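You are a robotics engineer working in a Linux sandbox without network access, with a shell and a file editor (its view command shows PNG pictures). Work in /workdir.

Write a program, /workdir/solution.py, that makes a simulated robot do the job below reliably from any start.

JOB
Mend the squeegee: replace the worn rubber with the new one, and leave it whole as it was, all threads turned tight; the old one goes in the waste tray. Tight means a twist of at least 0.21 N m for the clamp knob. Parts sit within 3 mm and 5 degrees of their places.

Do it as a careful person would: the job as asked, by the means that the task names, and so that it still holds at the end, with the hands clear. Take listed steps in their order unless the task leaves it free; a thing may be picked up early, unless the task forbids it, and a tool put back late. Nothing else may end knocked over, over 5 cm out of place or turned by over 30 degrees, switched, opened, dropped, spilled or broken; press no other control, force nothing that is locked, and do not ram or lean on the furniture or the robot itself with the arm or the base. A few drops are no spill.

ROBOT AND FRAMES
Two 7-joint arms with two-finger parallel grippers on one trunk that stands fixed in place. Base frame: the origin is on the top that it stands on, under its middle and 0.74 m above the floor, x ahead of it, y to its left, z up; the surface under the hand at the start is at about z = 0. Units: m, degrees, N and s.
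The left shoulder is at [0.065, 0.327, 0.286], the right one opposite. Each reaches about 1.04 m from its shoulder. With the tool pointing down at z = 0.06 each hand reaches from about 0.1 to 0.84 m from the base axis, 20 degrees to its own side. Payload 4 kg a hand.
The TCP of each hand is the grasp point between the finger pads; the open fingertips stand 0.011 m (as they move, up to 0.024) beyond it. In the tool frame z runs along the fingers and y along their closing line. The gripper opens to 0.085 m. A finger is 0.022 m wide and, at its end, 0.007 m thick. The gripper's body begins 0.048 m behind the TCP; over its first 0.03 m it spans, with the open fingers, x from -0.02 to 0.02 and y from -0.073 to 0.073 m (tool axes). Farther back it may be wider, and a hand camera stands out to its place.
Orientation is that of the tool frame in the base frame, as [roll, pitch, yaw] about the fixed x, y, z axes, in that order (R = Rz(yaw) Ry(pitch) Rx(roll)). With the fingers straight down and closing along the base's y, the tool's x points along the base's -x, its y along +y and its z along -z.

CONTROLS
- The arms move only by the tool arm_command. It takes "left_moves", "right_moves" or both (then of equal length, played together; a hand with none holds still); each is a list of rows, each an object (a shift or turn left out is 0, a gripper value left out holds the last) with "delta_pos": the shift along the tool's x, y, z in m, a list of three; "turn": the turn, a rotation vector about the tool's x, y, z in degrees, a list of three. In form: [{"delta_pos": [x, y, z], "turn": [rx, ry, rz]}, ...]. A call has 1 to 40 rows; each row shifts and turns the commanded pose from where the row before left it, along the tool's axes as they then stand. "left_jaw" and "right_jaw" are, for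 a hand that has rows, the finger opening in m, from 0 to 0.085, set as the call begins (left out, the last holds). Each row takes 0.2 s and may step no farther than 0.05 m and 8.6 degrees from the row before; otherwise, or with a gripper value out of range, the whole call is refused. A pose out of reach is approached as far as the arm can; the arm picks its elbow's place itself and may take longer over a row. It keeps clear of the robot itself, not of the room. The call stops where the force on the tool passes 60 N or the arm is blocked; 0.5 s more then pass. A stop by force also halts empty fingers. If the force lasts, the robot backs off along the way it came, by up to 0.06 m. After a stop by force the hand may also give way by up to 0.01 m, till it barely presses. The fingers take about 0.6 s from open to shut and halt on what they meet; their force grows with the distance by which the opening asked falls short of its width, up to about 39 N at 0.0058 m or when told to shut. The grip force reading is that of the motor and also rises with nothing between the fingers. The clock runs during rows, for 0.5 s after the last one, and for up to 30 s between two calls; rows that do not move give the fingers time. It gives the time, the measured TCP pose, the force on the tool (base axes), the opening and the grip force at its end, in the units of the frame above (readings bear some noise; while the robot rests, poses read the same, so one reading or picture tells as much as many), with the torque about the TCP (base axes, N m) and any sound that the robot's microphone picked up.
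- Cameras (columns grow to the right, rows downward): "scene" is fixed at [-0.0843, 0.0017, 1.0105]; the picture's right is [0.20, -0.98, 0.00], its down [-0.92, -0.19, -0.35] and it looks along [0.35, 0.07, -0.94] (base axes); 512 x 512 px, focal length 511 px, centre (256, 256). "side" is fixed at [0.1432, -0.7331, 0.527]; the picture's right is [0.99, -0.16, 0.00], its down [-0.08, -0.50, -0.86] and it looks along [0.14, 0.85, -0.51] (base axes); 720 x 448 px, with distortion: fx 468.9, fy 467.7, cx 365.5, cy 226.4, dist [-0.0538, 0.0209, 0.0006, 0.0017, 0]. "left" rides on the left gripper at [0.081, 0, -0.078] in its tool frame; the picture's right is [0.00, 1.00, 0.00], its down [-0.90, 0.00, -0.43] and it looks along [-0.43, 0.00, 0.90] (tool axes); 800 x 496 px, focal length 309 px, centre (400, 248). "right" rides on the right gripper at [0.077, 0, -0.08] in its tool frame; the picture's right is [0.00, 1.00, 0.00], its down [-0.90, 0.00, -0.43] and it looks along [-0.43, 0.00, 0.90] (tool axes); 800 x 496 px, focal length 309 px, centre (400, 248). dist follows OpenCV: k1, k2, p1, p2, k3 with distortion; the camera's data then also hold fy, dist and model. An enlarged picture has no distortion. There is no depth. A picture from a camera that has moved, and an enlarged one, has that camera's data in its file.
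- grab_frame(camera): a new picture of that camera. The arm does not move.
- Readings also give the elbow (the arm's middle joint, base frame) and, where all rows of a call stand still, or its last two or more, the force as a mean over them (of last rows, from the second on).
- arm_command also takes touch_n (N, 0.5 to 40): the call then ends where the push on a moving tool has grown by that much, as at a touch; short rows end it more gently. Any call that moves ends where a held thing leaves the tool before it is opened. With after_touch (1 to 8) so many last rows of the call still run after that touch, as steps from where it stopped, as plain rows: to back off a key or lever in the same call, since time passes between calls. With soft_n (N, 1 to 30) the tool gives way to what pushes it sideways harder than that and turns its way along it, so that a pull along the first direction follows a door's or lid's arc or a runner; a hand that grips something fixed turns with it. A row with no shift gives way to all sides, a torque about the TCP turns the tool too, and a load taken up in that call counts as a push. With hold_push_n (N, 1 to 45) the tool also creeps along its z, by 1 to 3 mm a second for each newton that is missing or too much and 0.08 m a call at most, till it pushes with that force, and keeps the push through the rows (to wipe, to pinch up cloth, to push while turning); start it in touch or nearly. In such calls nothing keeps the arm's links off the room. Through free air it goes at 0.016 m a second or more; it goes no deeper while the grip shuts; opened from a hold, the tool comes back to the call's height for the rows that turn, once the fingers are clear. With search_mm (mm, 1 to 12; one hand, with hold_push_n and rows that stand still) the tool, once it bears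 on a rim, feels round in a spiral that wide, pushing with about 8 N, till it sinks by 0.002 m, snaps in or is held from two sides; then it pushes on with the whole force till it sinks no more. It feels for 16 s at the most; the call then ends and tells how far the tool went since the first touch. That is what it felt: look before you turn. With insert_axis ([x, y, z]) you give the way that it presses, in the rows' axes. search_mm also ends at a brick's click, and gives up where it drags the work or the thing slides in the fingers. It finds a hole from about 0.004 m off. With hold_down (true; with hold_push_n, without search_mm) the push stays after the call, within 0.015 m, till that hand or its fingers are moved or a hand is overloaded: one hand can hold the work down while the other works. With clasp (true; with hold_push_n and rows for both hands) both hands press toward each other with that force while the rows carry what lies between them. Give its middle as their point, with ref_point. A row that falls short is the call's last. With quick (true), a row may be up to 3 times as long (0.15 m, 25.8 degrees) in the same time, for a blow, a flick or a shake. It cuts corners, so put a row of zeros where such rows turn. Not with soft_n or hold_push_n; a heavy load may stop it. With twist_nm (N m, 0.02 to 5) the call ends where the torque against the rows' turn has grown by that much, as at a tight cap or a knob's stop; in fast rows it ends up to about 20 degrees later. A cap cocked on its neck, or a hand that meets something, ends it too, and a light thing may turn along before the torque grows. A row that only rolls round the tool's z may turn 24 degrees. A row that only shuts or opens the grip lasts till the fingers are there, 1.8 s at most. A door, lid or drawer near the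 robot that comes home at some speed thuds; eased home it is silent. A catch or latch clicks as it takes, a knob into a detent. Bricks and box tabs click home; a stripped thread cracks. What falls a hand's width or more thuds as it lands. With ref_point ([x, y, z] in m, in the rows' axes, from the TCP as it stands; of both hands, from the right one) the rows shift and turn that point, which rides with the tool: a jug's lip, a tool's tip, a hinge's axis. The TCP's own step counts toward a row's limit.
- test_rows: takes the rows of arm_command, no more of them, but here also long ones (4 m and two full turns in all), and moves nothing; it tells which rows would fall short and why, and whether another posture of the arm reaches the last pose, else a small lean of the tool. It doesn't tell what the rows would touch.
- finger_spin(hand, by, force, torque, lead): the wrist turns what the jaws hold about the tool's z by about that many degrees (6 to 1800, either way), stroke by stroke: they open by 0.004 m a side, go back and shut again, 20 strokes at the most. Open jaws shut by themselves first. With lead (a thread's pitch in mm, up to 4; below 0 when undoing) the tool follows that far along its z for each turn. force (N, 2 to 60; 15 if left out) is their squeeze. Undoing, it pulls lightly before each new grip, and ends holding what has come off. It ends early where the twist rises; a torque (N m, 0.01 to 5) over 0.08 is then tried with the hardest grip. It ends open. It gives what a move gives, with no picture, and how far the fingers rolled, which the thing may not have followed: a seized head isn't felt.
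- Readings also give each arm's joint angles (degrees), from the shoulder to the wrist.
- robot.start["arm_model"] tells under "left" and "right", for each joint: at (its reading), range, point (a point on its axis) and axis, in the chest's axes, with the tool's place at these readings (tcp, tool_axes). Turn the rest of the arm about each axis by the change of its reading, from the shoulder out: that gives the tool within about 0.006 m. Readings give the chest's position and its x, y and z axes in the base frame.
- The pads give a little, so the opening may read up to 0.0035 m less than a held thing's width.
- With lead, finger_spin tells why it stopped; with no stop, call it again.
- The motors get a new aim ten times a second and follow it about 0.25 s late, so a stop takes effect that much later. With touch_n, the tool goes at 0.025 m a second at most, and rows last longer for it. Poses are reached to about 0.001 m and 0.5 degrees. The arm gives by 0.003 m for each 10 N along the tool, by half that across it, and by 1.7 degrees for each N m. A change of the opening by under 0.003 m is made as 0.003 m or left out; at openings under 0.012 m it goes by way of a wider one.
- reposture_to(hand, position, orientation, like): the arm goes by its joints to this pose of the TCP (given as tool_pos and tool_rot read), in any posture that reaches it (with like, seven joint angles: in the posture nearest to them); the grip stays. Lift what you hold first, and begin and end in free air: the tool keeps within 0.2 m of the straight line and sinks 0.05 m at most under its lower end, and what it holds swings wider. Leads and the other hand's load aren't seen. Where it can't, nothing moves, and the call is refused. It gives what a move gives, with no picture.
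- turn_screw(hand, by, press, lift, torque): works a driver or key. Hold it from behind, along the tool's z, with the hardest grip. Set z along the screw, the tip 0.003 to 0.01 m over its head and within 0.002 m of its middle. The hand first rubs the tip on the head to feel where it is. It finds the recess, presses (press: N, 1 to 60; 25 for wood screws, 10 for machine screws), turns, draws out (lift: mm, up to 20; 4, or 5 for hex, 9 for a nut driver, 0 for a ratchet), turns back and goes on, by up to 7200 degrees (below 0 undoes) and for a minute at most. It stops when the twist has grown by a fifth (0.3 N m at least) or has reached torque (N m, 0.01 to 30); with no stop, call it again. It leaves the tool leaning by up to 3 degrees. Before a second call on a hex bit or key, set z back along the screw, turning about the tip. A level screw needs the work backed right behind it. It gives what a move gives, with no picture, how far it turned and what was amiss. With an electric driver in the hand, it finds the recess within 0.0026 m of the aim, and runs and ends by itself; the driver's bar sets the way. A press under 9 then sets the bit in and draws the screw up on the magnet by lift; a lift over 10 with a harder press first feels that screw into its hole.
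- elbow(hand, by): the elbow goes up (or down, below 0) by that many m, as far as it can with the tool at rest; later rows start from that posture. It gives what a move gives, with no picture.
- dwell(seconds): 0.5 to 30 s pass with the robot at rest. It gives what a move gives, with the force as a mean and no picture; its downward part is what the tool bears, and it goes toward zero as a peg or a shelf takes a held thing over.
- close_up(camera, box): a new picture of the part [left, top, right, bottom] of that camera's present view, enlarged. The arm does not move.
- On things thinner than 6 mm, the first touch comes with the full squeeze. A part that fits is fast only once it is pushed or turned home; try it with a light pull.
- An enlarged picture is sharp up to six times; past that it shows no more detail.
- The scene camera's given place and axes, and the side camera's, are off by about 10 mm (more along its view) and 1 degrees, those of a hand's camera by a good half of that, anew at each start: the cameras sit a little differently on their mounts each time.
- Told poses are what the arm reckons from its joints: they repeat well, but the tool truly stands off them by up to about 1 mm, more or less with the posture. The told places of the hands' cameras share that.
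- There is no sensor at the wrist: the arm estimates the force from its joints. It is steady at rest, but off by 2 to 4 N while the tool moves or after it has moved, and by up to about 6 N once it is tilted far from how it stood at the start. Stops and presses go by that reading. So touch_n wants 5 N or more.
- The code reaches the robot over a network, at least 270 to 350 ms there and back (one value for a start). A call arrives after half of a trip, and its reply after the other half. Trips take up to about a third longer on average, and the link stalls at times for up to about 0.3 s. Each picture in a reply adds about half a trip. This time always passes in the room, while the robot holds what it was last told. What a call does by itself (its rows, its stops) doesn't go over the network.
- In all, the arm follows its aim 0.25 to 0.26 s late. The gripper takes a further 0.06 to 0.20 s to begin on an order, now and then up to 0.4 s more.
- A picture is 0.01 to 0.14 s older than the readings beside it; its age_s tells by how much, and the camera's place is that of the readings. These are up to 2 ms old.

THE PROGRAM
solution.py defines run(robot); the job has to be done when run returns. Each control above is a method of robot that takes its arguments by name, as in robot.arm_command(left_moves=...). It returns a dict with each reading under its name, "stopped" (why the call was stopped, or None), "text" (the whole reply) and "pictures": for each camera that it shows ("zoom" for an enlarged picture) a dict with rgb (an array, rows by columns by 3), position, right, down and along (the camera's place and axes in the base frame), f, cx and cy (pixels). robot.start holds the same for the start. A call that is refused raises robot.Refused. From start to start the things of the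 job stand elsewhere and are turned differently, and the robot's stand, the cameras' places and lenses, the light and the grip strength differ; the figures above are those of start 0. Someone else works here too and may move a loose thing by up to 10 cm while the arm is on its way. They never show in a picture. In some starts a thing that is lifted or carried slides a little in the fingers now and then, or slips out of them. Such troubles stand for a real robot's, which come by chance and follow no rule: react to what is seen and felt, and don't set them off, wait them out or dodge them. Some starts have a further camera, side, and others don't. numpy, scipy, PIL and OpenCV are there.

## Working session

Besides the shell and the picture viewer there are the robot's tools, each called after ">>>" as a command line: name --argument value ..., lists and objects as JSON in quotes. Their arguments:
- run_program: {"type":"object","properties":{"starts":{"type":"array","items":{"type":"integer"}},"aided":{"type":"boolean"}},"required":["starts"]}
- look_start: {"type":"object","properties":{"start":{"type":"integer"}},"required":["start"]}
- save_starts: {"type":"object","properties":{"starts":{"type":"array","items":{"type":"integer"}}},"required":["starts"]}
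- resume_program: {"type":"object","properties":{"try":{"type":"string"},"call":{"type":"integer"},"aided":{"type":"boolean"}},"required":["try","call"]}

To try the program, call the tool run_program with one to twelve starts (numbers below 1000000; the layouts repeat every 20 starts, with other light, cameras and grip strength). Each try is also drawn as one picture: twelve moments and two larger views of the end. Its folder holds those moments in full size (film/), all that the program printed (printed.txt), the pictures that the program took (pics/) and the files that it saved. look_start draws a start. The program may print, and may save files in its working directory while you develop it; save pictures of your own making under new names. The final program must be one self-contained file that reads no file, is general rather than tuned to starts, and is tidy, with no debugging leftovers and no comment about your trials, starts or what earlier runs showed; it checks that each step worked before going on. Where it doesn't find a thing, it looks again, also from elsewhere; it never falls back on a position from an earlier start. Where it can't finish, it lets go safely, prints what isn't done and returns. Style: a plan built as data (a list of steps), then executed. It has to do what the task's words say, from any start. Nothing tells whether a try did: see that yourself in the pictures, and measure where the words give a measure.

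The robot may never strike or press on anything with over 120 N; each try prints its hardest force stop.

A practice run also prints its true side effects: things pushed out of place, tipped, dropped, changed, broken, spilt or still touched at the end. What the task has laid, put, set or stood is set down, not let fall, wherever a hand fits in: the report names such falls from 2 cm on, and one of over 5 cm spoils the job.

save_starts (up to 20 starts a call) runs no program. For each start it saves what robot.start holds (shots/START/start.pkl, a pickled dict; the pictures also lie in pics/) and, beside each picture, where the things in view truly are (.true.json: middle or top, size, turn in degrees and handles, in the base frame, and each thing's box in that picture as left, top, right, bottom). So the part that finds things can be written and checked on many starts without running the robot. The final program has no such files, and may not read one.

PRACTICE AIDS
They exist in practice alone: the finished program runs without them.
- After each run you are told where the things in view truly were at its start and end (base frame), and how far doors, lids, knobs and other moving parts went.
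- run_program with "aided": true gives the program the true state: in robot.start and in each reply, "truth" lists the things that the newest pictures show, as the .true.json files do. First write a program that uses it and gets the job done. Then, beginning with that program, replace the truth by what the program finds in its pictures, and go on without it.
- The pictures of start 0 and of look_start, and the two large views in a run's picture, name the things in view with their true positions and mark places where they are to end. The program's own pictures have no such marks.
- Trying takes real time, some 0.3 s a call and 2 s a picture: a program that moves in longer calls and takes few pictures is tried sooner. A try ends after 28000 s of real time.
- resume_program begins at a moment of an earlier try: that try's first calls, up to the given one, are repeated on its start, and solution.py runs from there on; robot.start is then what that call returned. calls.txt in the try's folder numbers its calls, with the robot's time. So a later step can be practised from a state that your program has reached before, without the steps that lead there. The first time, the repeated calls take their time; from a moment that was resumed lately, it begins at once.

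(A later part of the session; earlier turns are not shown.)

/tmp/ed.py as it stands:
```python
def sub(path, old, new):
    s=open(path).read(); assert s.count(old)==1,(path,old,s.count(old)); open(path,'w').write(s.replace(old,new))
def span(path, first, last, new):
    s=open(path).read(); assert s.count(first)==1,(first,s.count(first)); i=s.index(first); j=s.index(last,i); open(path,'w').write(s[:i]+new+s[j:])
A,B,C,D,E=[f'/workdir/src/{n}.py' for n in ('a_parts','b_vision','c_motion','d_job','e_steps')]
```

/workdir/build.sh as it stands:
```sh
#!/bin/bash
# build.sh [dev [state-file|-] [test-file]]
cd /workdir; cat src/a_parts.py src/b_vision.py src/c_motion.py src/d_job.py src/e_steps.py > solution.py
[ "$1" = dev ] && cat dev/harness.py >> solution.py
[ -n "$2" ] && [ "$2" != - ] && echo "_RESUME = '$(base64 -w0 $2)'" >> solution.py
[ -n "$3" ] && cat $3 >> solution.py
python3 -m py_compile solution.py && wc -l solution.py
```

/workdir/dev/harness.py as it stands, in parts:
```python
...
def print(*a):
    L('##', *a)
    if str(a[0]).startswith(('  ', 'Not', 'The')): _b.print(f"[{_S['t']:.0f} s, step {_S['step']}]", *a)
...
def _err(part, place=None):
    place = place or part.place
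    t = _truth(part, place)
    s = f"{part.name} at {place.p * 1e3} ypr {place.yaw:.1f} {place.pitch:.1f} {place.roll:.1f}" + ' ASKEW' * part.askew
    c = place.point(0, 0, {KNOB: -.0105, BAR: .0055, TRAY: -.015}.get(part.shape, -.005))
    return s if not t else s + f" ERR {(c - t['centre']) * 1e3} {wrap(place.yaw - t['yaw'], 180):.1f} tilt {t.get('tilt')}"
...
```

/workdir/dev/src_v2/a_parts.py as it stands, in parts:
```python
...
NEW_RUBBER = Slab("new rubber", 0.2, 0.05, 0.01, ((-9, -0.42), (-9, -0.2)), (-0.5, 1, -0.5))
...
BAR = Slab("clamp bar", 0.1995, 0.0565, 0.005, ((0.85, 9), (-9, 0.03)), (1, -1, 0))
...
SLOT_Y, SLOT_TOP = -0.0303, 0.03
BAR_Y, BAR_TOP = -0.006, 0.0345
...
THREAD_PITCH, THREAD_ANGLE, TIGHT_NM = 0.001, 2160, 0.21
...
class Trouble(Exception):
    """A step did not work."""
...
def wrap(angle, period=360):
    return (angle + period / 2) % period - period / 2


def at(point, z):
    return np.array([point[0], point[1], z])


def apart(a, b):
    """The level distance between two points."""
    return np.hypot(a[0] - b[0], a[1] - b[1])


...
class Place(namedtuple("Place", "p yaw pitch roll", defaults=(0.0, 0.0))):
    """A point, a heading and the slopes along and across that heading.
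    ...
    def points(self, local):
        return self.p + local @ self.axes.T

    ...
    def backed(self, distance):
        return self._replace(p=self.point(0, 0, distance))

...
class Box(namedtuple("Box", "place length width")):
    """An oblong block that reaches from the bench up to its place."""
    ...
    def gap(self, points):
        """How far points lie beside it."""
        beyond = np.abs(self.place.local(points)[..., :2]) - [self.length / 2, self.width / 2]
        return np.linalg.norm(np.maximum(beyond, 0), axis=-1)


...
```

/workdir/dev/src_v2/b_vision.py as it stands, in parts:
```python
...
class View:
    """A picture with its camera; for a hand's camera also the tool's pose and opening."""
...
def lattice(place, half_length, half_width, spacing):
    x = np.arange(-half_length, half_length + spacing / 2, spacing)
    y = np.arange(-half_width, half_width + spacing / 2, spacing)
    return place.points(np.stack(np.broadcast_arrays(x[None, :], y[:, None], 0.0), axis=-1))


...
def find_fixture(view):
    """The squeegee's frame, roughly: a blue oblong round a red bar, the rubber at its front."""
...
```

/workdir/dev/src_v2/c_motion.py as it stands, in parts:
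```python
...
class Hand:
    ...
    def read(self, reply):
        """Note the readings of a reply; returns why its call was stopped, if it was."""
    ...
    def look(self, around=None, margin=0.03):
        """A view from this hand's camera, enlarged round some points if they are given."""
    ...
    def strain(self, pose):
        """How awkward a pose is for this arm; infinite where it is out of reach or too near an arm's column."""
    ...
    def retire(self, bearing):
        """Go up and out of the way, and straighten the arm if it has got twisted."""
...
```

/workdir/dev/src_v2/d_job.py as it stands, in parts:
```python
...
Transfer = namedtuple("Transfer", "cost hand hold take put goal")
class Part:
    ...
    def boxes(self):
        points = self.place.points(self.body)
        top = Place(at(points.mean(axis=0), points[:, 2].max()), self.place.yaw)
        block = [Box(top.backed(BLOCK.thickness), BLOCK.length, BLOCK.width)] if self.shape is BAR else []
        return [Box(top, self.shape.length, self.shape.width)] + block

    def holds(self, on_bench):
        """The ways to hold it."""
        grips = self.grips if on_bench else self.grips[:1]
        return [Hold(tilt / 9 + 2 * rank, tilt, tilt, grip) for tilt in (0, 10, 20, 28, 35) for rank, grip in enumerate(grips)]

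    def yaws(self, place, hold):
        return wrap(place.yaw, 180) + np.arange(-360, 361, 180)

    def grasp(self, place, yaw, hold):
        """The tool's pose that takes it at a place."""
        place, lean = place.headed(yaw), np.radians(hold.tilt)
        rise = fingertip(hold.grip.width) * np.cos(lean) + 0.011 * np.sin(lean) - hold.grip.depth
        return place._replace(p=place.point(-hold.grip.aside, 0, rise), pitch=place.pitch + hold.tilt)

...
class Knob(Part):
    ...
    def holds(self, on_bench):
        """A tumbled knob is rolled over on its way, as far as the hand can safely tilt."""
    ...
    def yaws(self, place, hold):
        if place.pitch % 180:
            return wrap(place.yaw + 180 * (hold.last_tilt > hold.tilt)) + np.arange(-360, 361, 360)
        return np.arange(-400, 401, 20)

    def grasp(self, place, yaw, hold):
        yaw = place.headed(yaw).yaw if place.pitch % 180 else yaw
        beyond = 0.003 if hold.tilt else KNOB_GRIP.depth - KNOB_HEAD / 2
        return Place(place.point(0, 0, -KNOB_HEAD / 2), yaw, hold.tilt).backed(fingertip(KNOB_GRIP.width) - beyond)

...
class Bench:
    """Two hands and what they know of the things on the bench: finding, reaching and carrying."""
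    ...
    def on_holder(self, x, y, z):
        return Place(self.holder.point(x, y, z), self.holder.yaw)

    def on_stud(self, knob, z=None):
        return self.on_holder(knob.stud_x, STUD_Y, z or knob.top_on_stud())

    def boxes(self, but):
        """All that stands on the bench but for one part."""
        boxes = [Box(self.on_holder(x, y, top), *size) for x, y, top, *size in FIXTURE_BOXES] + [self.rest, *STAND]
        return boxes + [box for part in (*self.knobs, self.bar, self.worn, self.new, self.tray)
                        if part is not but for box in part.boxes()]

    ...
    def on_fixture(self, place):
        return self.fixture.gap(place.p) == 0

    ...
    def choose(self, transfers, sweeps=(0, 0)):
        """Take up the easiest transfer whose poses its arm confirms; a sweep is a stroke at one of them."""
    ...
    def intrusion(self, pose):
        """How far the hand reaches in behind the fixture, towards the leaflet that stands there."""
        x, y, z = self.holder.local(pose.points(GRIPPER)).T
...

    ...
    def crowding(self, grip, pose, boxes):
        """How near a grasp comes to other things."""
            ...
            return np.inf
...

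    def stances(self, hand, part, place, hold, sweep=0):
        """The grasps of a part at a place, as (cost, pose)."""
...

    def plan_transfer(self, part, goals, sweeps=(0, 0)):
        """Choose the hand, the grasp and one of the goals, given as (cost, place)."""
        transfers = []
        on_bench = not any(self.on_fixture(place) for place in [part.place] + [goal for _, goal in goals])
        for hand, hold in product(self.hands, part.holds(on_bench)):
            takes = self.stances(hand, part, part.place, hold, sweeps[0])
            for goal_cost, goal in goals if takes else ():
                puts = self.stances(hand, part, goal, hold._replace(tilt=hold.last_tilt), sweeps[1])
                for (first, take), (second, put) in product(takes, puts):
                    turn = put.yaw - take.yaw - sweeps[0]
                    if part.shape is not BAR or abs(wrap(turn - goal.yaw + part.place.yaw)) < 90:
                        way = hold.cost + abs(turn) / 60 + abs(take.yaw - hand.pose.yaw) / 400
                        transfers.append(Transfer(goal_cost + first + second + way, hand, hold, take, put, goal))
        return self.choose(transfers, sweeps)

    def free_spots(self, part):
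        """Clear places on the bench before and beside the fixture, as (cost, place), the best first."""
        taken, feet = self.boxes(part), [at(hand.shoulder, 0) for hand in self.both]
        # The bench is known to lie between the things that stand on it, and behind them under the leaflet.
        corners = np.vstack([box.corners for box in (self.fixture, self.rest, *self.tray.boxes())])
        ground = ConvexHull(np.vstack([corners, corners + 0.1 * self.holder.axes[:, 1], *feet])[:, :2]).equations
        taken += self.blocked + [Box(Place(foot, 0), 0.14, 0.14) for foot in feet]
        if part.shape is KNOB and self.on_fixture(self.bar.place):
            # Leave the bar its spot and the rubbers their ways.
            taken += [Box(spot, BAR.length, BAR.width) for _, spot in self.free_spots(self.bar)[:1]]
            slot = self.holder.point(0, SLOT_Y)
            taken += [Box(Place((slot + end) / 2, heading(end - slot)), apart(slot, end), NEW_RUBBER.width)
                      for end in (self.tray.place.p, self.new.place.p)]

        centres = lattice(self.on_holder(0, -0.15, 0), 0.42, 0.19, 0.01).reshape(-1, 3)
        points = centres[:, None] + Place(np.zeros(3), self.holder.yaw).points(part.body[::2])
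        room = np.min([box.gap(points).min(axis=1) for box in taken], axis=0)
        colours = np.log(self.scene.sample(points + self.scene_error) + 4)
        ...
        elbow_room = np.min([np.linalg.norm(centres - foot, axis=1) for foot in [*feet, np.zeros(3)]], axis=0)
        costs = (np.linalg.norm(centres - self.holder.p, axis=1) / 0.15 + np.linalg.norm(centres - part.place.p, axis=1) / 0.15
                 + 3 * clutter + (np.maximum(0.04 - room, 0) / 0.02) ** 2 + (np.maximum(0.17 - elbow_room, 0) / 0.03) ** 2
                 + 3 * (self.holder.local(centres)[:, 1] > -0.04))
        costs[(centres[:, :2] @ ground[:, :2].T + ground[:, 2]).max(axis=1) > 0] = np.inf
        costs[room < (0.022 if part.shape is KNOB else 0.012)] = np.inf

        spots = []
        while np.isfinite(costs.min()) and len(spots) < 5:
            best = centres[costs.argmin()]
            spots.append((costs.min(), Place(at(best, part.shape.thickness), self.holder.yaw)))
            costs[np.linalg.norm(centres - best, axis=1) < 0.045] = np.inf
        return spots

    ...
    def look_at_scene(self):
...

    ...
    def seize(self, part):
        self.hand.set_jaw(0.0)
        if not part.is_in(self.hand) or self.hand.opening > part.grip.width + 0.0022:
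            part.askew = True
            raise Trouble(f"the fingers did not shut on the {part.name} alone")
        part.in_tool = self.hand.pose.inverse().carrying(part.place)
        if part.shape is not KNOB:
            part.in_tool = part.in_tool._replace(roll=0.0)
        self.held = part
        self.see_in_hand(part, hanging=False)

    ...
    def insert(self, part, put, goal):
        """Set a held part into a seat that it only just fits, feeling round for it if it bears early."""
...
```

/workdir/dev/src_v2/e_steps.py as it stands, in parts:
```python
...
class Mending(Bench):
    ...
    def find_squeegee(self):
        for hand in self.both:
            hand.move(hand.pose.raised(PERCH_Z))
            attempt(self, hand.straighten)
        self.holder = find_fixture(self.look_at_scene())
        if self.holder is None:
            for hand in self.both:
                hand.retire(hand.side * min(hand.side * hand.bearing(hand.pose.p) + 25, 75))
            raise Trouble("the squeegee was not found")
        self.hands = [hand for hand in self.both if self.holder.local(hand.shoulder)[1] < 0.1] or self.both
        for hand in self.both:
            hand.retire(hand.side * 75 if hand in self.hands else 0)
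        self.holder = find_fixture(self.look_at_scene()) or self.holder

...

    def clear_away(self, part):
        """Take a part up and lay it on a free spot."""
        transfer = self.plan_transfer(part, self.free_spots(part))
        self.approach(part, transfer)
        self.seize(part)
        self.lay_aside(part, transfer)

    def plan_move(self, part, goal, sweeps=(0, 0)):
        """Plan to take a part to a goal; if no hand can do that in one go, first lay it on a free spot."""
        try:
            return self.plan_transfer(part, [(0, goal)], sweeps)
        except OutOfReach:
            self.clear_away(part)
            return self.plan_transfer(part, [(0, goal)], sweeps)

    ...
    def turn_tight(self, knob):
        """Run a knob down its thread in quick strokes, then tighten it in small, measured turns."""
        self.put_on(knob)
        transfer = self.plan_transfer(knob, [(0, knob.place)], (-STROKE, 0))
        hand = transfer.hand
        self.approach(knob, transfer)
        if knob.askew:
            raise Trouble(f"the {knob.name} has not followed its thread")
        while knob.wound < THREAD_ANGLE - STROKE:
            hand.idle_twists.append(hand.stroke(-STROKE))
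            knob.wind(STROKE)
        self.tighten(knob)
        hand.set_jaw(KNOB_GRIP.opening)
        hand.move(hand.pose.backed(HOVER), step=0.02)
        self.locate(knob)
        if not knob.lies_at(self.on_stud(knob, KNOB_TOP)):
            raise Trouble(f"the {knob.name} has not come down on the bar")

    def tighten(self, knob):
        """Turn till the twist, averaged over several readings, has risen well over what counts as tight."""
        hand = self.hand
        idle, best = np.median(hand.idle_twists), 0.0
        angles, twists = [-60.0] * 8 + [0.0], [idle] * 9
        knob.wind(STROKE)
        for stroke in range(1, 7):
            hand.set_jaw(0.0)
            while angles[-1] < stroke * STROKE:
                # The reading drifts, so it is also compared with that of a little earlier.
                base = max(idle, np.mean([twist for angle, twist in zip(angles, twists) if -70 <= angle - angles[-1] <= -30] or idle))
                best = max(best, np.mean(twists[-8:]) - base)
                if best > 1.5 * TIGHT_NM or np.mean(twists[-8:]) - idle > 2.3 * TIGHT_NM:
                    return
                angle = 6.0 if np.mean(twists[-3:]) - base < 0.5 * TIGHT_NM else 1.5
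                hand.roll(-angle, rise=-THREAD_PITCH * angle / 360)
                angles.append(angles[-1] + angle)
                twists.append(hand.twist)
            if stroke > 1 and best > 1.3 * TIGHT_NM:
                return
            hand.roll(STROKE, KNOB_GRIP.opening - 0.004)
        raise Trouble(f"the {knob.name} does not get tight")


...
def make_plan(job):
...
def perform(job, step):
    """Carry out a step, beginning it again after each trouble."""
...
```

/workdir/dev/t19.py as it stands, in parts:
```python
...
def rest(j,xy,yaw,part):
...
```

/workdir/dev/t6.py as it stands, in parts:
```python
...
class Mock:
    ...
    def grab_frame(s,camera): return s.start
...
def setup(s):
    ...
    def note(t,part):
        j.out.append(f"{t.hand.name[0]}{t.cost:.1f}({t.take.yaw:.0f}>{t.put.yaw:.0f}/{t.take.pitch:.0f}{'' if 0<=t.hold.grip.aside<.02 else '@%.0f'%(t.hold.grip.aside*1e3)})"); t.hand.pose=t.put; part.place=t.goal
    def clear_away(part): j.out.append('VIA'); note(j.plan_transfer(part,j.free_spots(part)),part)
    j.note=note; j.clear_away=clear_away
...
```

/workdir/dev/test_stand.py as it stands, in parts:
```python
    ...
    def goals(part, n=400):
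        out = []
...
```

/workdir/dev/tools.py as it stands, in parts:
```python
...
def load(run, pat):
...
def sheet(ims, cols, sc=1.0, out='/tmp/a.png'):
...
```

View /tmp/a.png

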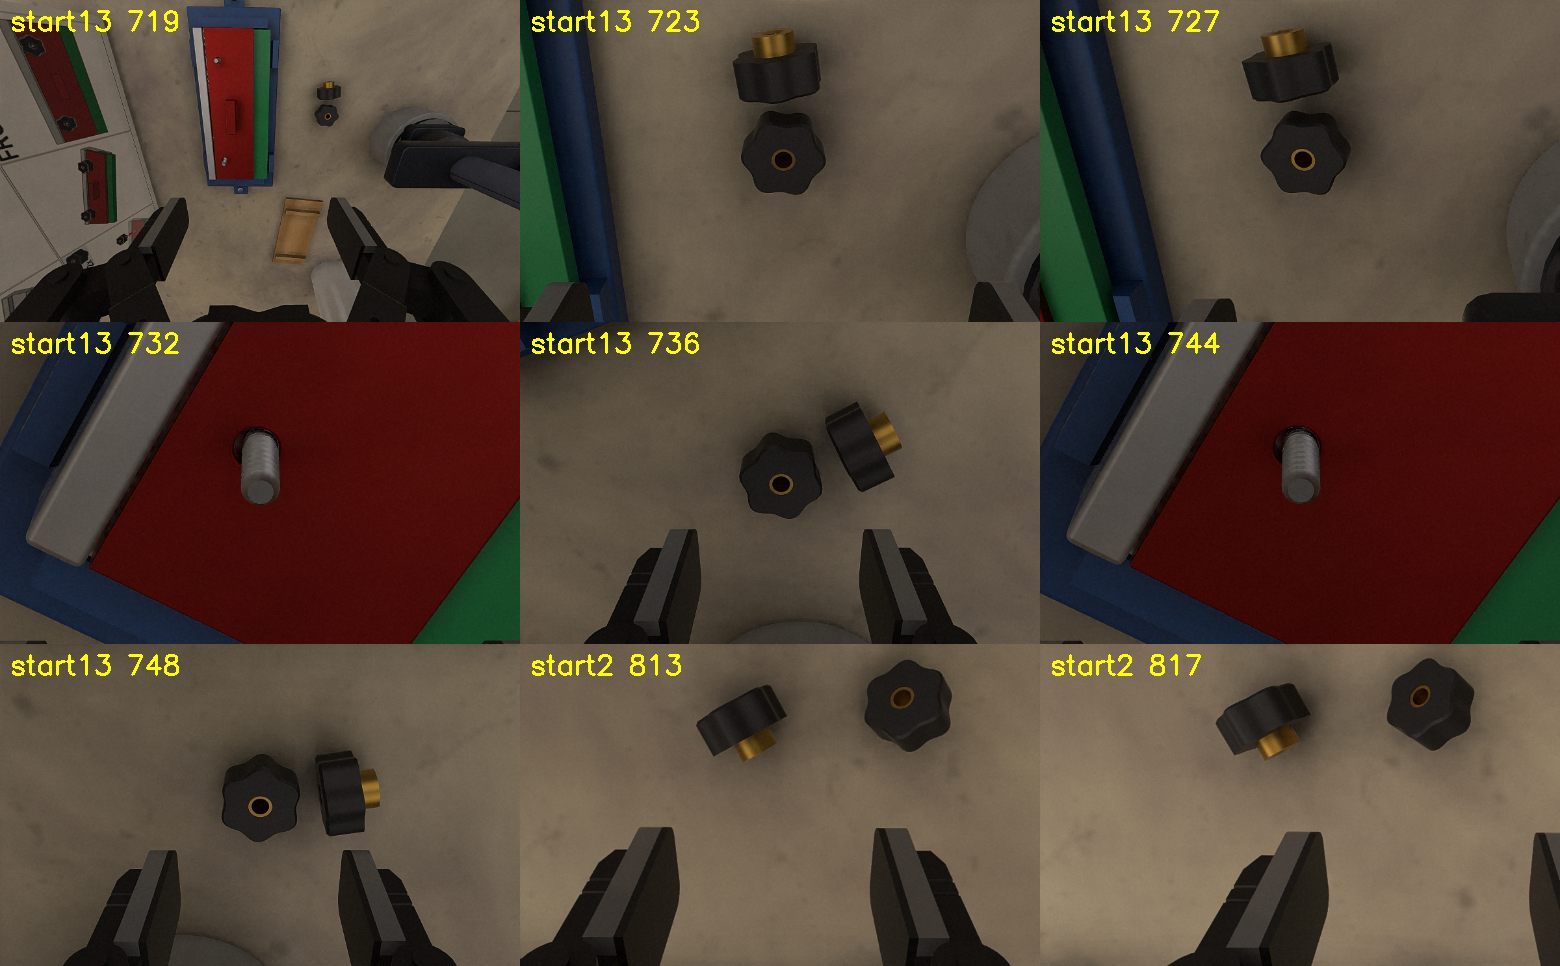

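```bash
cd /workdir; python3 - <<'E'
exec(open('/tmp/ed.py').read())
span(D,'    def plan_transfer(self, part, goals, sweeps=(0, 0)):','    def free_spots(self, part):','''    def transfers(self, part, start, goals, sweeps=(0, 0)):
        """The ways to take a part from a place to one of the goals, given as (cost, place)."""
        on_bench = not any(self.on_fixture(place) for place in [start] + [goal for _, goal in goals])
        for hand, hold in product(self.hands, part.holds(on_bench)):
            takes = self.stances(hand, part, start, hold, sweeps[0])
            for goal_cost, goal in goals if takes else ():
                puts = self.stances(hand, part, goal, hold._replace(tilt=hold.last_tilt), sweeps[1])
                for (first, take), (second, put) in product(takes, puts):
                    turn = put.yaw - take.yaw - sweeps[0]
                    if part.shape is not BAR or abs(wrap(turn - goal.yaw + start.yaw)) < 90:
                        way = hold.cost + abs(turn) / 60 + abs(take.yaw - hand.pose.yaw) / 400
                        yield Transfer(goal_cost + first + second + way, hand, hold, take, put, goal)

    def plan_transfer(self, part, goals, sweeps=(0, 0)):
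        """Choose the hand, the grasp and one of the goals."""
        return self.choose(self.transfers(part, part.place, goals, sweeps), sweeps)

    def stopovers(self, part, goal, sweeps):
        """Other free spots than where a part lies, each with the cost of going on from there to a goal."""
        return [(cost + min([20] + [way.cost for way in self.transfers(part, spot, [(0, goal)], sweeps)]), spot)
                for cost, spot in self.free_spots(part, 9) if apart(spot.p, part.place.p) > 0.035]

''')
sub(D,'    def free_spots(self, part):','    def free_spots(self, part, count=5):')
sub(D,'len(spots) < 5:','len(spots) < count:')
sub(D,'for _, spot in self.free_spots(self.bar)[:1]]','for _, spot in self.free_spots(self.bar, 1)]')
sub(D,'the fingers did not shut on the {part.name} alone','the fingers have no proper hold on the {part.name}')
sub(E,'''    def clear_away(self, part):
        """Take a part up and lay it on a free spot."""
        transfer = self.plan_transfer(part, self.free_spots(part))''','''    def clear_away(self, part, spots=None):
        """Take a part up and lay it on a free spot."""
        transfer = self.plan_transfer(part, spots or self.free_spots(part))''')
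sub(E,'''            self.clear_away(part)
            return self.plan_transfer''','''            self.clear_away(part, self.stopovers(part, goal, sweeps))
            return self.plan_transfer''')
sub(E,'''        self.tighten(knob)
''','''        twist = self.tighten(knob)
''')
sub(E,'''            raise Trouble(f"the {knob.name} has not come down on the bar")
''','''            raise Trouble(f"the {knob.name} has not come down on the bar")
        print(f"   tight at {twist:.2f} N m")
''')
sub(E,'''has risen well over what counts as tight."""''','''has risen well over tight; returns that rise."""''')
sub(E,'''                best = max(best, np.mean(twists[-8:]) - base)
                if best > 1.5 * TIGHT_NM or np.mean(twists[-8:]) - idle > 2.3 * TIGHT_NM:
                    return
''','''                best = max(best, np.mean(twists[-8:]) - base)
                if best > 1.5 * TIGHT_NM or np.mean(twists[-8:]) - idle > 2.3 * TIGHT_NM:
                    return best
''')
sub(E,'''            if stroke > 1 and best > 1.3 * TIGHT_NM:
                return
''','''            if stroke > 1 and best > 1.3 * TIGHT_NM:
                return best
''')
sub('/workdir/dev/t6.py',"def clear_away(part): j.out.append('VIA'); note(j.plan_transfer(part,j.free_spots(part)),part)","def clear_away(part,spots=None): j.out.append('VIA'); note(j.plan_transfer(part,spots or j.free_spots(part)),part)")
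E
./build.sh; cd dev; python3 t6.py | grep -n "VIA\|hand"; time python3 t18.py | cut -c1-250
```

```text
1577 solution.py
17:16 l3.3(0>120/0) l3.0(0>120/0) r2.2(-90>-90/0) r14.0(-90>-122/0) VIA l25.3(88>90/35@-35) r8.2(-90>-90/10) r0.0(-90>-90/0) r0.8(20>20/0) r0.0(20>-100/0) l0.1(120>120/0) l0.0(120>0/0) 2.0
0 | new rubber: via 0 bad 0 [] | clamp bar: via 0 bad 0 [] | first knob: via 2 bad 0 [] | second knob: via 0 bad 0 []
1 | new rubber: via 0 bad 0 [] | clamp bar: via 0 bad 0 [] | first knob: via 0 bad 0 [] | second knob: via 0 bad 0 []
2 | new rubber: via 0 bad 0 [] | clamp bar: via 3 bad 0 [] | first knob: via 0 bad 0 [] | second knob: via 0 bad 0 []
3 | new rubber: via 0 bad 0 [] | clamp bar: via 0 bad 0 [] | first knob: via 3 bad 0 [] | second knob: via 0 bad 0 []
4 | new rubber: via 0 bad 0 [] | clamp bar: via 0 bad 0 [] | first knob: via 0 bad 0 [] | second knob: via 0 bad 0 []
5 | new rubber: via 0 bad 0 [] | clamp bar: via 0 bad 0 [] | first knob: via 0 bad 0 [] | second knob: via 0 bad 0 []
6 | new rubber: via 0 bad 0 [] | clamp bar: via 2 bad 0 [] | first knob: via 2 bad 0 [] | second knob: via 0 bad 0 []
7 | new rubber: via 0 bad 0 [] | clamp bar: via 0 bad 0 [] | first knob: via 0 bad 0 [] | second knob: via 0 bad 0 []
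8 | new rubber: via 0 bad 0 [] | clamp bar: via 0 bad 0 [] | first knob: via 0 bad 0 [] | second knob: via 0 bad 0 []
9 | new rubber: via 2 bad 0 [] | clamp bar: via 0 bad 0 [] | first knob: via 0 bad 0 [] | second knob: via 0 bad 0 []
10 | new rubber: via 0 bad 0 [] | clamp bar: via 3 bad 0 [] | first knob: via 0 bad 0 [] | second knob: via 2 bad 0 []
11 | new rubber: via 1 bad 0 [] | clamp bar: via 0 bad 0 [] | first knob: via 0 bad 0 [] | second knob: via 0 bad 0 []
12 | new rubber: via 0 bad 0 [] | clamp bar: via 0 bad 0 [] | first knob: via 0 bad 0 [] | second knob: via 1 bad 0 []
13 | new rubber: via 0 bad 0 [] | clamp bar: via 0 bad 0 [] | first knob: via 0 bad 0 [] | second knob: via 3 bad 0 []
14 | new rubber: via 0 bad 1 [([347.0, 191.0], -81)] | clamp bar: via 0 bad 0 [] | first knob: via 1 bad 0 [] | second knob: via 2 bad 0 []
15 | new rubber: via 0 bad 0 [] | clamp bar: via 3 bad 0 [] | first knob: via 0 bad 0 [] | second knob: via 0 bad 0 []
16 | new rubber: via 0 bad 0 [] | clamp bar: via 3 bad 0 [] | first knob: via 0 bad 0 [] | second knob: via 0 bad 0 []
17 | new rubber: via 0 bad 0 [] | clamp bar: via 1 bad 0 [] | first knob: via 0 bad 0 [] | second knob: via 0 bad 0 []
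18 | new rubber: via 2 bad 0 [] | clamp bar: via 8 bad 0 [] | first knob: via 0 bad 0 [] | second knob: via 0 bad 0 []
19 | new rubber: via 0 bad 0 [] | clamp bar: via 0 bad 0 [] | first knob: via 0 bad 0 [] | second knob: via 0 bad 0 []
real	1m0.573s
user	1m50.485s
sys	0m6.664s
```

```bash
cd /workdir/dev; cat > /tmp/t.py <<'E'
import sys; sys.path.insert(0,'/workdir/dev')
from t6 import *
j,d=setup(14); note=j.note
for part,sw in ((j.knobs[0],(120,0)),(j.knobs[1],(120,0)),(j.bar,(0,0))):
    t=j.plan_transfer(part,j.free_spots(part),sw); note(t,part); part.wound=0; print(part.name,part.place.p)
note(j.plan_move(j.worn,j.tray.place.backed(-.016)),j.worn)
print(j.holder,j.new.place)
j.new.place=Place(np.array([.347,.191,.01]),-81.); goal=j.on_holder(0,SLOT_Y,SLOT_TOP)
print('direct',sorted(round(t.cost,1) for t in j.transfers(j.new,j.new.place,[(0,goal)]))[:5])
for c,s in j.free_spots(j.new,9): print(round(c,1),s.p,sorted(round(t.cost,1) for t in j.transfers(j.new,j.new.place,[(0,s)]))[:3],sorted(round(t.cost,1) for t in j.transfers(j.new,s,[(0,goal)]))[:3])
print([(round(c,1),s.p) for c,s in j.stopovers(j.new,goal,(0,0))])
for hand in j.hands:
  for h in j.new.holds(True)[:8]:
    for yaw in j.new.yaws(j.new.place,h):
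        p=j.new.grasp(j.new.place,yaw,h)
        if np.isfinite(hand.strain(p)): print(hand.name,h.tilt,h.grip.aside,yaw,round(hand.strain(p),1),round(j.crowding(h.grip,p,j.boxes(j.new)),1),round(j.intrusion(p),3))
E
python3 /tmp/t.py
```

```text
first knob [0.1  0.13 0.02]
second knob [0.16 0.18 0.02]
clamp bar [ 0.11 -0.14  0.01]
Place(p=array([ 0.22, -0.04,  0.  ]), yaw=-90.0, pitch=0.0, roll=0.0) Place(p=array([0.26, 0.21, 0.02]), yaw=-80.0, pitch=0.0, roll=0.0)
direct [np.float64(66.3), np.float64(72.6), np.float64(73.6), np.float64(74.2), np.float64(76.0)]
[]
right 0 0.008 -261.0 6.1 69.9 0.084
right 0 0.008 -81.0 0.0 59.9 0.077
right 0 -0.035 -261.0 6.6 59.1 0.077
right 0 -0.035 -81.0 0.0 150.6 0.123
right 0 0.06 -261.0 5.5 160.3 0.127
right 0 0.06 -81.0 0.0 0.0 0.0
right 0 -0.06 -261.0 6.9 53.2 0.073
right 0 -0.06 -81.0 0.0 160.3 0.127
right 0 0.085 -261.0 5.2 170.4 0.131
right 0 0.085 -81.0 0.0 0.0 0.0
right 0 -0.085 -261.0 7.2 0.0 0.0
right 0 -0.085 -81.0 0.0 170.4 0.131
right 10 0.008 -261.0 6.8 66.8 0.082
right 10 0.008 -81.0 0.0 68.5 0.083
right 10 -0.035 -261.0 7.2 56.2 0.075
right 10 -0.035 -81.0 0.0 153.7 0.124
left 0 0.008 99.0 0.0 69.9 0.084
left 0 0.008 279.0 3.0 59.9 0.077
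left 0 -0.035 99.0 0.0 59.1 0.077
left 0 -0.035 279.0 3.9 150.6 0.123
left 0 0.06 99.0 0.0 160.3 0.127
left 0 0.06 279.0 2.4 0.0 0.0
left 0 -0.06 99.0 0.4 53.2 0.073
left 0 -0.06 279.0 4.5 160.3 0.127
left 0 0.085 99.0 0.0 170.4 0.131
left 0 0.085 279.0 2.6 0.0 0.0
left 0 -0.085 99.0 1.2 0.0 0.0
left 0 -0.085 279.0 5.0 170.4 0.131
left 10 0.008 99.0 0.1 66.8 0.082
left 10 0.008 279.0 4.2 68.5 0.083
left 10 -0.035 99.0 1.5 56.2 0.075
left 10 -0.035 279.0 5.0 153.7 0.124
```

```bash
cd /workdir; python3 - <<'E'
exec(open('/tmp/ed.py').read())
span(D,'    def stopovers(self, part, goal, sweeps):','    def free_spots(self, part, count=5):','''    def stopovers(self, part, goal, sweeps):
        """Other spots than where a part lies, each with the cost of going on from there to a goal."""
        spots = self.free_spots(part, 9) + [(8, self.rest.place.backed(NEW_RUBBER.thickness))] * (part is self.new)
        return [(cost + min([20] + [way.cost for way in self.transfers(part, spot, [(0, goal)], sweeps)]), spot)
                for cost, spot in spots if apart(spot.p, part.place.p) > 0.035]

''')
E
./build.sh; cd dev; cat > t20.py <<'E'
from t19 import *
def rest2(j,xy,yaw,part):
    fl=Place(at(xy,0),yaw); loc=lattice(Place(np.zeros(3),0),.1,part.shape.width/2,.002).reshape(-1,3); pts=fl.points(loc)
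    h=np.max([(b.gap(pts)==0)*b.place.p[2] for b in j.boxes(part)],axis=0)
    r=linprog([1,0,0],-np.c_[np.ones(len(h)),loc[:,:2]],-h,bounds=[(None,None)]*3); z,a,b=r.x
    return Place(at(xy,z+part.shape.thickness),yaw,-np.degrees(np.arctan(a)),np.degrees(np.arctan(b)))
def one(s):
    rng=np.random.default_rng(s); j,d=setup(s); note=j.note; res=[]
    for part,sw in ((j.knobs[0],(120,0)),(j.knobs[1],(120,0)),(j.bar,(0,0))):
        t=j.plan_transfer(part,j.free_spots(part),sw); note(t,part); part.wound=0
    note(j.plan_move(j.worn,j.tray.place.backed(-.016)),j.worn)
    for part,goal in ((j.new,j.on_holder(0,SLOT_Y,SLOT_TOP)),(j.bar,j.on_holder(0,BAR_Y,BAR_TOP))):
        home=part.place; bad=[]; via=0
        for i in range(20):
            f=rng.uniform(0,.95); xy=home.p+(goal.p-home.p)*f+rng.normal(0,.008,3); yaw=home.yaw+wrap(goal.yaw-home.yaw,180)*f+rng.normal(0,5)
            part.place=p=rest2(j,xy,yaw,part); j.out=[]; part.askew=True
            if p.slope>40: continue
            try: j.plan_move(part,goal); via+='VIA' in j.out
            except Trouble: bad.append((np.round(p.p*1e3).tolist(),round(p.yaw),round(p.pitch),round(p.roll)))
        res.append(f'{part.name} spots {len(j.free_spots(part,9))} via {via} bad {bad}'); part.place=goal
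    return s,res
if __name__=='__main__':
    for s,r in Pool(4).imap(one,range(20)): print(s,*r,sep=' | ')
E
python3 t18.py | grep -v "bad 0.*bad 0.*bad 0.*bad 0"; python3 t20.py | cut -c1-330
```

```text
1578 solution.py
0 | new rubber spots 6 via 0 bad [] | clamp bar spots 8 via 0 bad []
1 | new rubber spots 9 via 0 bad [] | clamp bar spots 9 via 0 bad []
2 | new rubber spots 9 via 0 bad [] | clamp bar spots 9 via 0 bad []
3 | new rubber spots 9 via 0 bad [] | clamp bar spots 9 via 0 bad []
4 | new rubber spots 9 via 0 bad [] | clamp bar spots 9 via 0 bad []
5 | new rubber spots 9 via 0 bad [] | clamp bar spots 9 via 0 bad []
6 | new rubber spots 9 via 0 bad [] | clamp bar spots 9 via 0 bad []
7 | new rubber spots 9 via 0 bad [] | clamp bar spots 9 via 0 bad []
8 | new rubber spots 9 via 0 bad [] | clamp bar spots 9 via 0 bad []
9 | new rubber spots 9 via 0 bad [] | clamp bar spots 9 via 0 bad []
10 | new rubber spots 7 via 0 bad [] | clamp bar spots 9 via 0 bad []
11 | new rubber spots 9 via 0 bad [] | clamp bar spots 9 via 0 bad []
12 | new rubber spots 9 via 0 bad [] | clamp bar spots 9 via 0 bad []
13 | new rubber spots 2 via 0 bad [] | clamp bar spots 3 via 0 bad []
14 | new rubber spots 0 via 0 bad [] | clamp bar spots 1 via 0 bad []
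15 | new rubber spots 9 via 0 bad [] | clamp bar spots 9 via 0 bad []
16 | new rubber spots 3 via 3 bad [] | clamp bar spots 6 via 0 bad []
17 | new rubber spots 9 via 0 bad [] | clamp bar spots 9 via 0 bad []
18 | new rubber spots 9 via 0 bad [] | clamp bar spots 9 via 0 bad []
19 | new rubber spots 6 via 0 bad [] | clamp bar spots 7 via 0 bad []
```

```bash
cd /workdir/dev; cat > t21.py <<'E'
from t6 import *
from multiprocessing import Pool
def one(s):
    rng=np.random.default_rng(s); bad=[]; worst=0; few=99
    for i in range(12):
        j,d=setup(s); note=j.note
        for p in (j.new,j.tray): p.place=Place(p.place.p+at(rng.normal(0,.01,2),0),p.place.yaw+rng.normal(0,3))
        j.rest=Box(j.new.place.backed(-.01),.17,.07); j.holder=Place(j.holder.p+at(rng.normal(0,.002,2),0),j.holder.yaw+rng.normal(0,.5))
        for k in j.knobs: k.place=j.on_stud(k)
        j.bar.place=j.on_holder(0,BAR_Y,BAR_TOP); j.worn.place=j.on_holder(0,SLOT_Y,SLOT_TOP)
        def go(t,part):
            nonlocal worst
            worst=max(worst,t.cost); note(t,part)
        try:
            for part,sw in ((j.knobs[0],(120,0)),(j.knobs[1],(120,0)),(j.bar,(0,0))):
                spots=j.free_spots(part); few=min(few,len(spots)); go(j.plan_transfer(part,spots,sw),part); part.wound=0
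            go(j.plan_move(j.worn,j.tray.place.backed(-.016)),j.worn); go(j.plan_move(j.new,j.on_holder(0,SLOT_Y,SLOT_TOP)),j.new)
            go(j.plan_move(j.bar,j.on_holder(0,BAR_Y,BAR_TOP)),j.bar)
            for k in j.knobs: go(j.plan_move(k,j.on_stud(k),(0,-120)),k); go(j.plan_transfer(k,[(0,k.place)],(-120,0)),k)
        except Trouble: bad.append(len(j.out))
    return s,bad,round(worst,1),few
if __name__=='__main__':
    for r in Pool(4).imap(one,range(20)): print(*r,sep=' | ')
E
time python3 t21.py
```

```text
0 | [] | 13.1 | 5
1 | [] | 13.0 | 5
2 | [] | 13.2 | 5
3 | [] | 12.5 | 5
4 | [] | 15.2 | 5
5 | [] | 13.7 | 5
6 | [] | 12.9 | 5
7 | [] | 21.4 | 5
8 | [] | 13.3 | 5
9 | [] | 12.6 | 5
10 | [] | 20.8 | 5
11 | [] | 13.1 | 5
12 | [] | 15.2 | 5
13 | [] | 14.4 | 3
14 | [] | 14.6 | 1
15 | [] | 12.9 | 5
16 | [] | 14.1 | 3
17 | [] | 14.6 | 5
18 | [] | 12.8 | 5
19 | [] | 13.3 | 5
real	3m43.343s
user	6m53.708s
sys	0m20.462s
```

```bash
cd /workdir; python3 - <<'E'
exec(open('/tmp/ed.py').read())
sub(E,'''        self.holder = find_fixture(self.look_at_scene())
        if self.holder is None:
''','''        self.holder = find_fixture(self.look_at_scene())
        for hand in self.both:
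            self.holder = self.holder or find_fixture(hand.look())
        if self.holder is None:
''')
E
cat > dev/test_blind.py <<'E'

def _blind(job):
    job.scene = View(job.robot.grab_frame(camera="scene")["pictures"]["scene"]); job.scene.rgb[:] = 120
    return job.scene
Bench.look_at_scene = _blind
ATTEMPTS = 4
def _TEST(job):
    for s in make_plan(job)[:3]:
        ok = perform(job, s); print('  ', s.aim, ok, job.holder)
        if not ok: return
    print('  ', _err(job.new), _err(job.tray))
    job.retire()
E
./build.sh dev - dev/test_blind.py
```

```text
1710 solution.py
```

>>> run_program --starts '[7,16,11,0,14,4]' --aided true

```text
start 7: the program ran to its end; ended at 65 s after 44 calls; force stops 0; side effects: none; picture: runs/032_start7/film.png
truly, at the start (base frame, m): new rubber middle [0.357, -0.089, 0.019], turned 10.0 degrees; clamp bar middle [0.59, 0.014, 0.04], turned 0.0 degrees; clamp knob middle [0.524, 0.028, 0.045], turned 0.0 degrees; clamp knob middle [0.656, 0.028, 0.045], turned 0.0 degrees; worn rubber middle [0.59, -0.01, 0.025], turned 0.0 degrees; waste top [0.864, -0.089, 0.004], turned -23.0 degrees; squeegee leaflet middle [0.516, 0.273, 0.133], turned -11.0 degrees; squeegee holder middle [0.59, 0.02, 0.032], turned 0.0 degrees; ribbed rest middle [0.357, -0.089, 0.007], turned 10.0 degrees
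truly, at the end (base frame, m): new rubber middle [0.357, -0.089, 0.019], turned 10.0 degrees; clamp bar middle [0.59, 0.014, 0.04], turned 0.0 degrees; clamp knob middle [0.524, 0.028, 0.045], turned 0.0 degrees; clamp knob middle [0.656, 0.028, 0.045], turned 0.0 degrees; worn rubber middle [0.59, -0.01, 0.025], turned 0.0 degrees; waste top [0.864, -0.089, 0.004], turned -23.0 degrees; squeegee leaflet middle [0.516, 0.273, 0.133], turned -11.0 degrees
[22 s, step 1]    the squeegee was not found
[36 s, step 1]    stopped in row 5 (left hand): the arm was blocked (hand on something outside); the commanded pose is now the measured one
[51 s, step 1]    stopped in row 4 (left hand): the arm was blocked (hand on something outside); the commanded pose is now the measured one
[65 s, step 1]    stopped in row 4 (left hand): the arm was blocked (hand on something outside); the commanded pose is now the measured one
[65 s, step 1]    find the squeegee False None
real 43 robot 65.2

start 16: the program ran to its end; ended at 63 s after 44 calls; force stops 0; side effects: none; picture: runs/032_start16/film.png
truly, at the start (base frame, m): new rubber middle [0.183, 0.34, 0.019], turned -92.0 degrees; clamp bar middle [0.264, 0.06, 0.04], turned -90.0 degrees; clamp knob middle [0.278, 0.126, 0.045], turned -90.0 degrees; clamp knob middle [0.278, -0.006, 0.045], turned -90.0 degrees; worn rubber middle [0.24, 0.06, 0.025], turned -90.0 degrees; waste top [0.317, -0.245, 0.004], turned -122.0 degrees; squeegee leaflet middle [0.576, -0.048, 0.133], turned -89.0 degrees; waste tray middle [0.317, -0.245, 0.015], turned -122.0 degrees; squeegee holder middle [0.27, 0.06, 0.032], turned -90.0 degrees; ribbed rest middle [0.183, 0.34, 0.007], turned -92.0 degrees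; carton middle [0.62, -0.4, 0.04], turned -85.0 degrees
truly, at the end (base frame, m): new rubber middle [0.183, 0.34, 0.019], turned -92.0 degrees; clamp bar middle [0.264, 0.06, 0.04], turned -90.0 degrees; clamp knob middle [0.278, 0.126, 0.045], turned -90.0 degrees; clamp knob middle [0.278, -0.006, 0.045], turned -90.0 degrees; worn rubber middle [0.24, 0.06, 0.025], turned -90.0 degrees; waste top [0.317, -0.245, 0.004], turned -122.0 degrees
[22 s, step 1]    the squeegee was not found
[36 s, step 1]    the squeegee was not found
[50 s, step 1]    the squeegee was not found
[63 s, step 1]    the squeegee was not found
[63 s, step 1]    find the squeegee False None
real 42 robot 63.0

start 11: the program ran to its end; ended at 66 s after 43 calls; force stops 0; side effects: none; picture: runs/032_start11/film.png
truly, at the start (base frame, m): new rubber middle [0.248, 0.231, 0.019], turned -99.0 degrees; clamp bar middle [0.364, -0.09, 0.04], turned -90.0 degrees; clamp knob middle [0.378, -0.024, 0.045], turned -90.0 degrees; clamp knob middle [0.378, -0.156, 0.045], turned -90.0 degrees; worn rubber middle [0.34, -0.09, 0.025], turned -90.0 degrees; waste top [0.455, -0.414, 0.004], turned -78.0 degrees; waste tray middle [0.455, -0.414, 0.015], turned -78.0 degrees; squeegee leaflet middle [0.594, -0.009, 0.133], turned -106.0 degrees; carton middle [0.72, -0.55, 0.04], turned -85.0 degrees; squeegee holder middle [0.37, -0.09, 0.032], turned -90.0 degrees; ribbed rest middle [0.248, 0.231, 0.007], turned -99.0 degrees
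truly, at the end (base frame, m): new rubber middle [0.248, 0.231, 0.019], turned -99.0 degrees; clamp bar middle [0.364, -0.09, 0.04], turned -90.0 degrees; clamp knob middle [0.378, -0.024, 0.045], turned -90.0 degrees; clamp knob middle [0.378, -0.156, 0.045], turned -90.0 degrees; worn rubber middle [0.34, -0.09, 0.025], turned -90.0 degrees; waste top [0.455, -0.414, 0.004], turned -78.0 degrees
[28 s, step 1]    the squeegee was not found
[41 s, step 1]    the squeegee was not found
[54 s, step 1]    the squeegee was not found
[66 s, step 1]    the squeegee was not found
[66 s, step 1]    find the squeegee False None
real 44 robot 66.0

start 0: the program ran to its end; ended at 61 s after 43 calls; force stops 0; side effects: none; picture: runs/032_start0/film.png
truly, at the start (base frame, m): new rubber middle [0.199, 0.39, 0.019], turned -66.0 degrees; clamp bar middle [0.314, 0.11, 0.04], turned -90.0 degrees; clamp knob middle [0.328, 0.176, 0.045], turned -90.0 degrees; clamp knob middle [0.328, 0.044, 0.045], turned -90.0 degrees; worn rubber middle [0.29, 0.11, 0.025], turned -90.0 degrees; waste top [0.233, -0.19, 0.004], turned -80.0 degrees; squeegee holder middle [0.32, 0.11, 0.032], turned -90.0 degrees; squeegee leaflet middle [0.567, 0.121, 0.133], turned -71.0 degrees; waste tray middle [0.233, -0.19, 0.015], turned -80.0 degrees; ribbed rest middle [0.199, 0.39, 0.007], turned -66.0 degrees
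truly, at the end (base frame, m): new rubber middle [0.199, 0.39, 0.019], turned -66.0 degrees; clamp bar middle [0.314, 0.11, 0.04], turned -90.0 degrees; clamp knob middle [0.328, 0.176, 0.045], turned -90.0 degrees; clamp knob middle [0.328, 0.044, 0.045], turned -90.0 degrees; worn rubber middle [0.29, 0.11, 0.025], turned -90.0 degrees; waste top [0.233, -0.19, 0.004], turned -80.0 degrees; ribbed rest middle [0.199, 0.39, 0.007], turned -66.0 degrees
[22 s, step 1]    the squeegee was not found
[36 s, step 1]    the squeegee was not found
[50 s, step 1]    the squeegee was not found
[61 s, step 1]    the squeegee was not found
[61 s, step 1]    find the squeegee False None
real 42 robot 61.2

start 14: the program ran to its end; ended at 68 s after 43 calls; force stops 0; side effects: none; picture: runs/032_start14/film.png
truly, at the start (base frame, m): new rubber middle [0.262, 0.215, 0.019], turned -80.0 degrees; clamp bar middle [0.214, -0.04, 0.04], turned -90.0 degrees; clamp knob middle [0.228, 0.026, 0.045], turned -90.0 degrees; clamp knob middle [0.228, -0.106, 0.045], turned -90.0 degrees; worn rubber middle [0.19, -0.04, 0.025], turned -90.0 degrees; waste top [0.244, -0.355, 0.004], turned -89.0 degrees; carton middle [0.57, -0.5, 0.04], turned -85.0 degrees; squeegee leaflet middle [0.454, -0.063, 0.133], turned -91.0 degrees; squeegee holder middle [0.22, -0.04, 0.032], turned -90.0 degrees; ribbed rest middle [0.262, 0.215, 0.007], turned -80.0 degrees; waste tray middle [0.244, -0.355, 0.015], turned -89.0 degrees
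truly, at the end (base frame, m): new rubber middle [0.262, 0.215, 0.019], turned -80.0 degrees; clamp bar middle [0.214, -0.04, 0.04], turned -90.0 degrees; clamp knob middle [0.228, 0.026, 0.045], turned -90.0 degrees; clamp knob middle [0.228, -0.106, 0.045], turned -90.0 degrees; worn rubber middle [0.19, -0.04, 0.025], turned -90.0 degrees; waste top [0.244, -0.355, 0.004], turned -89.0 degrees
[27 s, step 1]    the squeegee was not found
[41 s, step 1]    the squeegee was not found
[55 s, step 1]    the squeegee was not found
[67 s, step 1]    the squeegee was not found
[67 s, step 1]    find the squeegee False None
real 43 robot 67.4

start 4: the program ran to its end; ended at 63 s after 44 calls; force stops 0; side effects: none; picture: runs/032_start4/film.png
truly, at the start (base frame, m): new rubber middle [0.392, 0.301, 0.019], turned -54.0 degrees; clamp bar middle [0.364, -0.04, 0.04], turned -90.0 degrees; clamp knob middle [0.378, 0.026, 0.045], turned -90.0 degrees; clamp knob middle [0.378, -0.106, 0.045], turned -90.0 degrees; worn rubber middle [0.34, -0.04, 0.025], turned -90.0 degrees; waste top [0.286, -0.376, 0.004], turned -58.0 degrees; squeegee leaflet middle [0.582, -0.104, 0.133], turned -99.0 degrees; squeegee holder middle [0.37, -0.04, 0.032], turned -90.0 degrees; ribbed rest middle [0.392, 0.301, 0.007], turned -54.0 degrees; waste tray middle [0.286, -0.376, 0.015], turned -58.0 degrees
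truly, at the end (base frame, m): new rubber middle [0.392, 0.301, 0.019], turned -54.0 degrees; clamp bar middle [0.364, -0.04, 0.04], turned -90.0 degrees; clamp knob middle [0.378, 0.026, 0.045], turned -90.0 degrees; clamp knob middle [0.378, -0.106, 0.045], turned -90.0 degrees; worn rubber middle [0.34, -0.04, 0.025], turned -90.0 degrees; waste top [0.286, -0.376, 0.004], turned -58.0 degrees
[21 s, step 1]    the squeegee was not found
[35 s, step 1]    the squeegee was not found
[49 s, step 1]    the squeegee was not found
[63 s, step 1]    the squeegee was not found
[63 s, step 1]    find the squeegee False None
real 41 robot 62.7
```

```bash
cd /workdir; cp dev/clean_v2.py solution.py; cat > /tmp/t.py <<'E'
import sys,glob,pickle; sys.path.insert(0,'/workdir/dev')
import tools,cv2,numpy as np
ims=[]
for s in (7,16,11,0,14,4):
  for f in sorted(glob.glob(f'runs/032_start{s}/w*.pkl'))[:4]:
        d=pickle.load(open(f,'rb')); im=d['view']['rgb'].copy(); cv2.putText(im,f'{s} '+f[-8:-4],(10,50),0,1.6,(255,255,0),3); ims.append(im)
tools.sheet(ims,4,.5)
E
python3 /tmp/t.py; head -30 runs/032_start7/log.txt | cut -c1-200
```

```text
[0 #0]   state 1 find_squeegee
[1 #1]   state 1 new
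[6 #2]   straightened right [14, 4, -10, 93, 1, 84, 59]
[8 #3]   state 1 new
[14 #4]   straightened left [17, 3, -9, 93, 1, 83, 59]
[20 #10]   retired right [1, 3, 2, 94, 0, 83, 60]
[22 #11]   retired left [3, 3, 3, 94, 0, 83, 60]
[22 #11] ##    the squeegee was not found
[22 #11]   state 1 find_squeegee
[24 #12]   state 1 new
[25 #13]   straightened right [1, 3, 2, 94, 0, 83, 60]
[26 #14]   state 1 new
[28 #15]   straightened left [3, 3, 3, 94, 0, 83, 60]
[34 #21]   retired right [-12, 3, 14, 94, -1, 84, 60]
[36 #22]   > arm_command stops so far: 1 | stopped in row 5 (left hand): the arm was blocked (hand on something outside); the commanded pose is now the measured one
[36 #22] ##    stopped in row 5 (left hand): the arm was blocked (hand on something outside); the commanded pose is now the measured one
[36 #22]   state 1 find_squeegee
[38 #23]   > arm_command stops so far: 1
[38 #23]   state 1 new
[39 #24]   > reposture_to stops so far: 1
[39 #24]   straightened right [-19, 3, 7, 94, 0, 84, 60]
[40 #25]   > arm_command stops so far: 1
[40 #25]   state 1 new
[42 #26]   > reposture_to stops so far: 1
[42 #26]   straightened left [-15, 3, -3, 94, 0, 83, 60]
[44 #28]   > dwell stops so far: 1
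[46 #30]   > dwell stops so far: 1
[49 #32]   > arm_command stops so far: 1
[49 #32]   retired right [-32, 2, 20, 95, -1, 83, 60]
[51 #33]   > arm_command stops so far: 2 | stopped in row 4 (left hand): the arm was blocked (hand on something outside); the commanded pose is now the measured one
```

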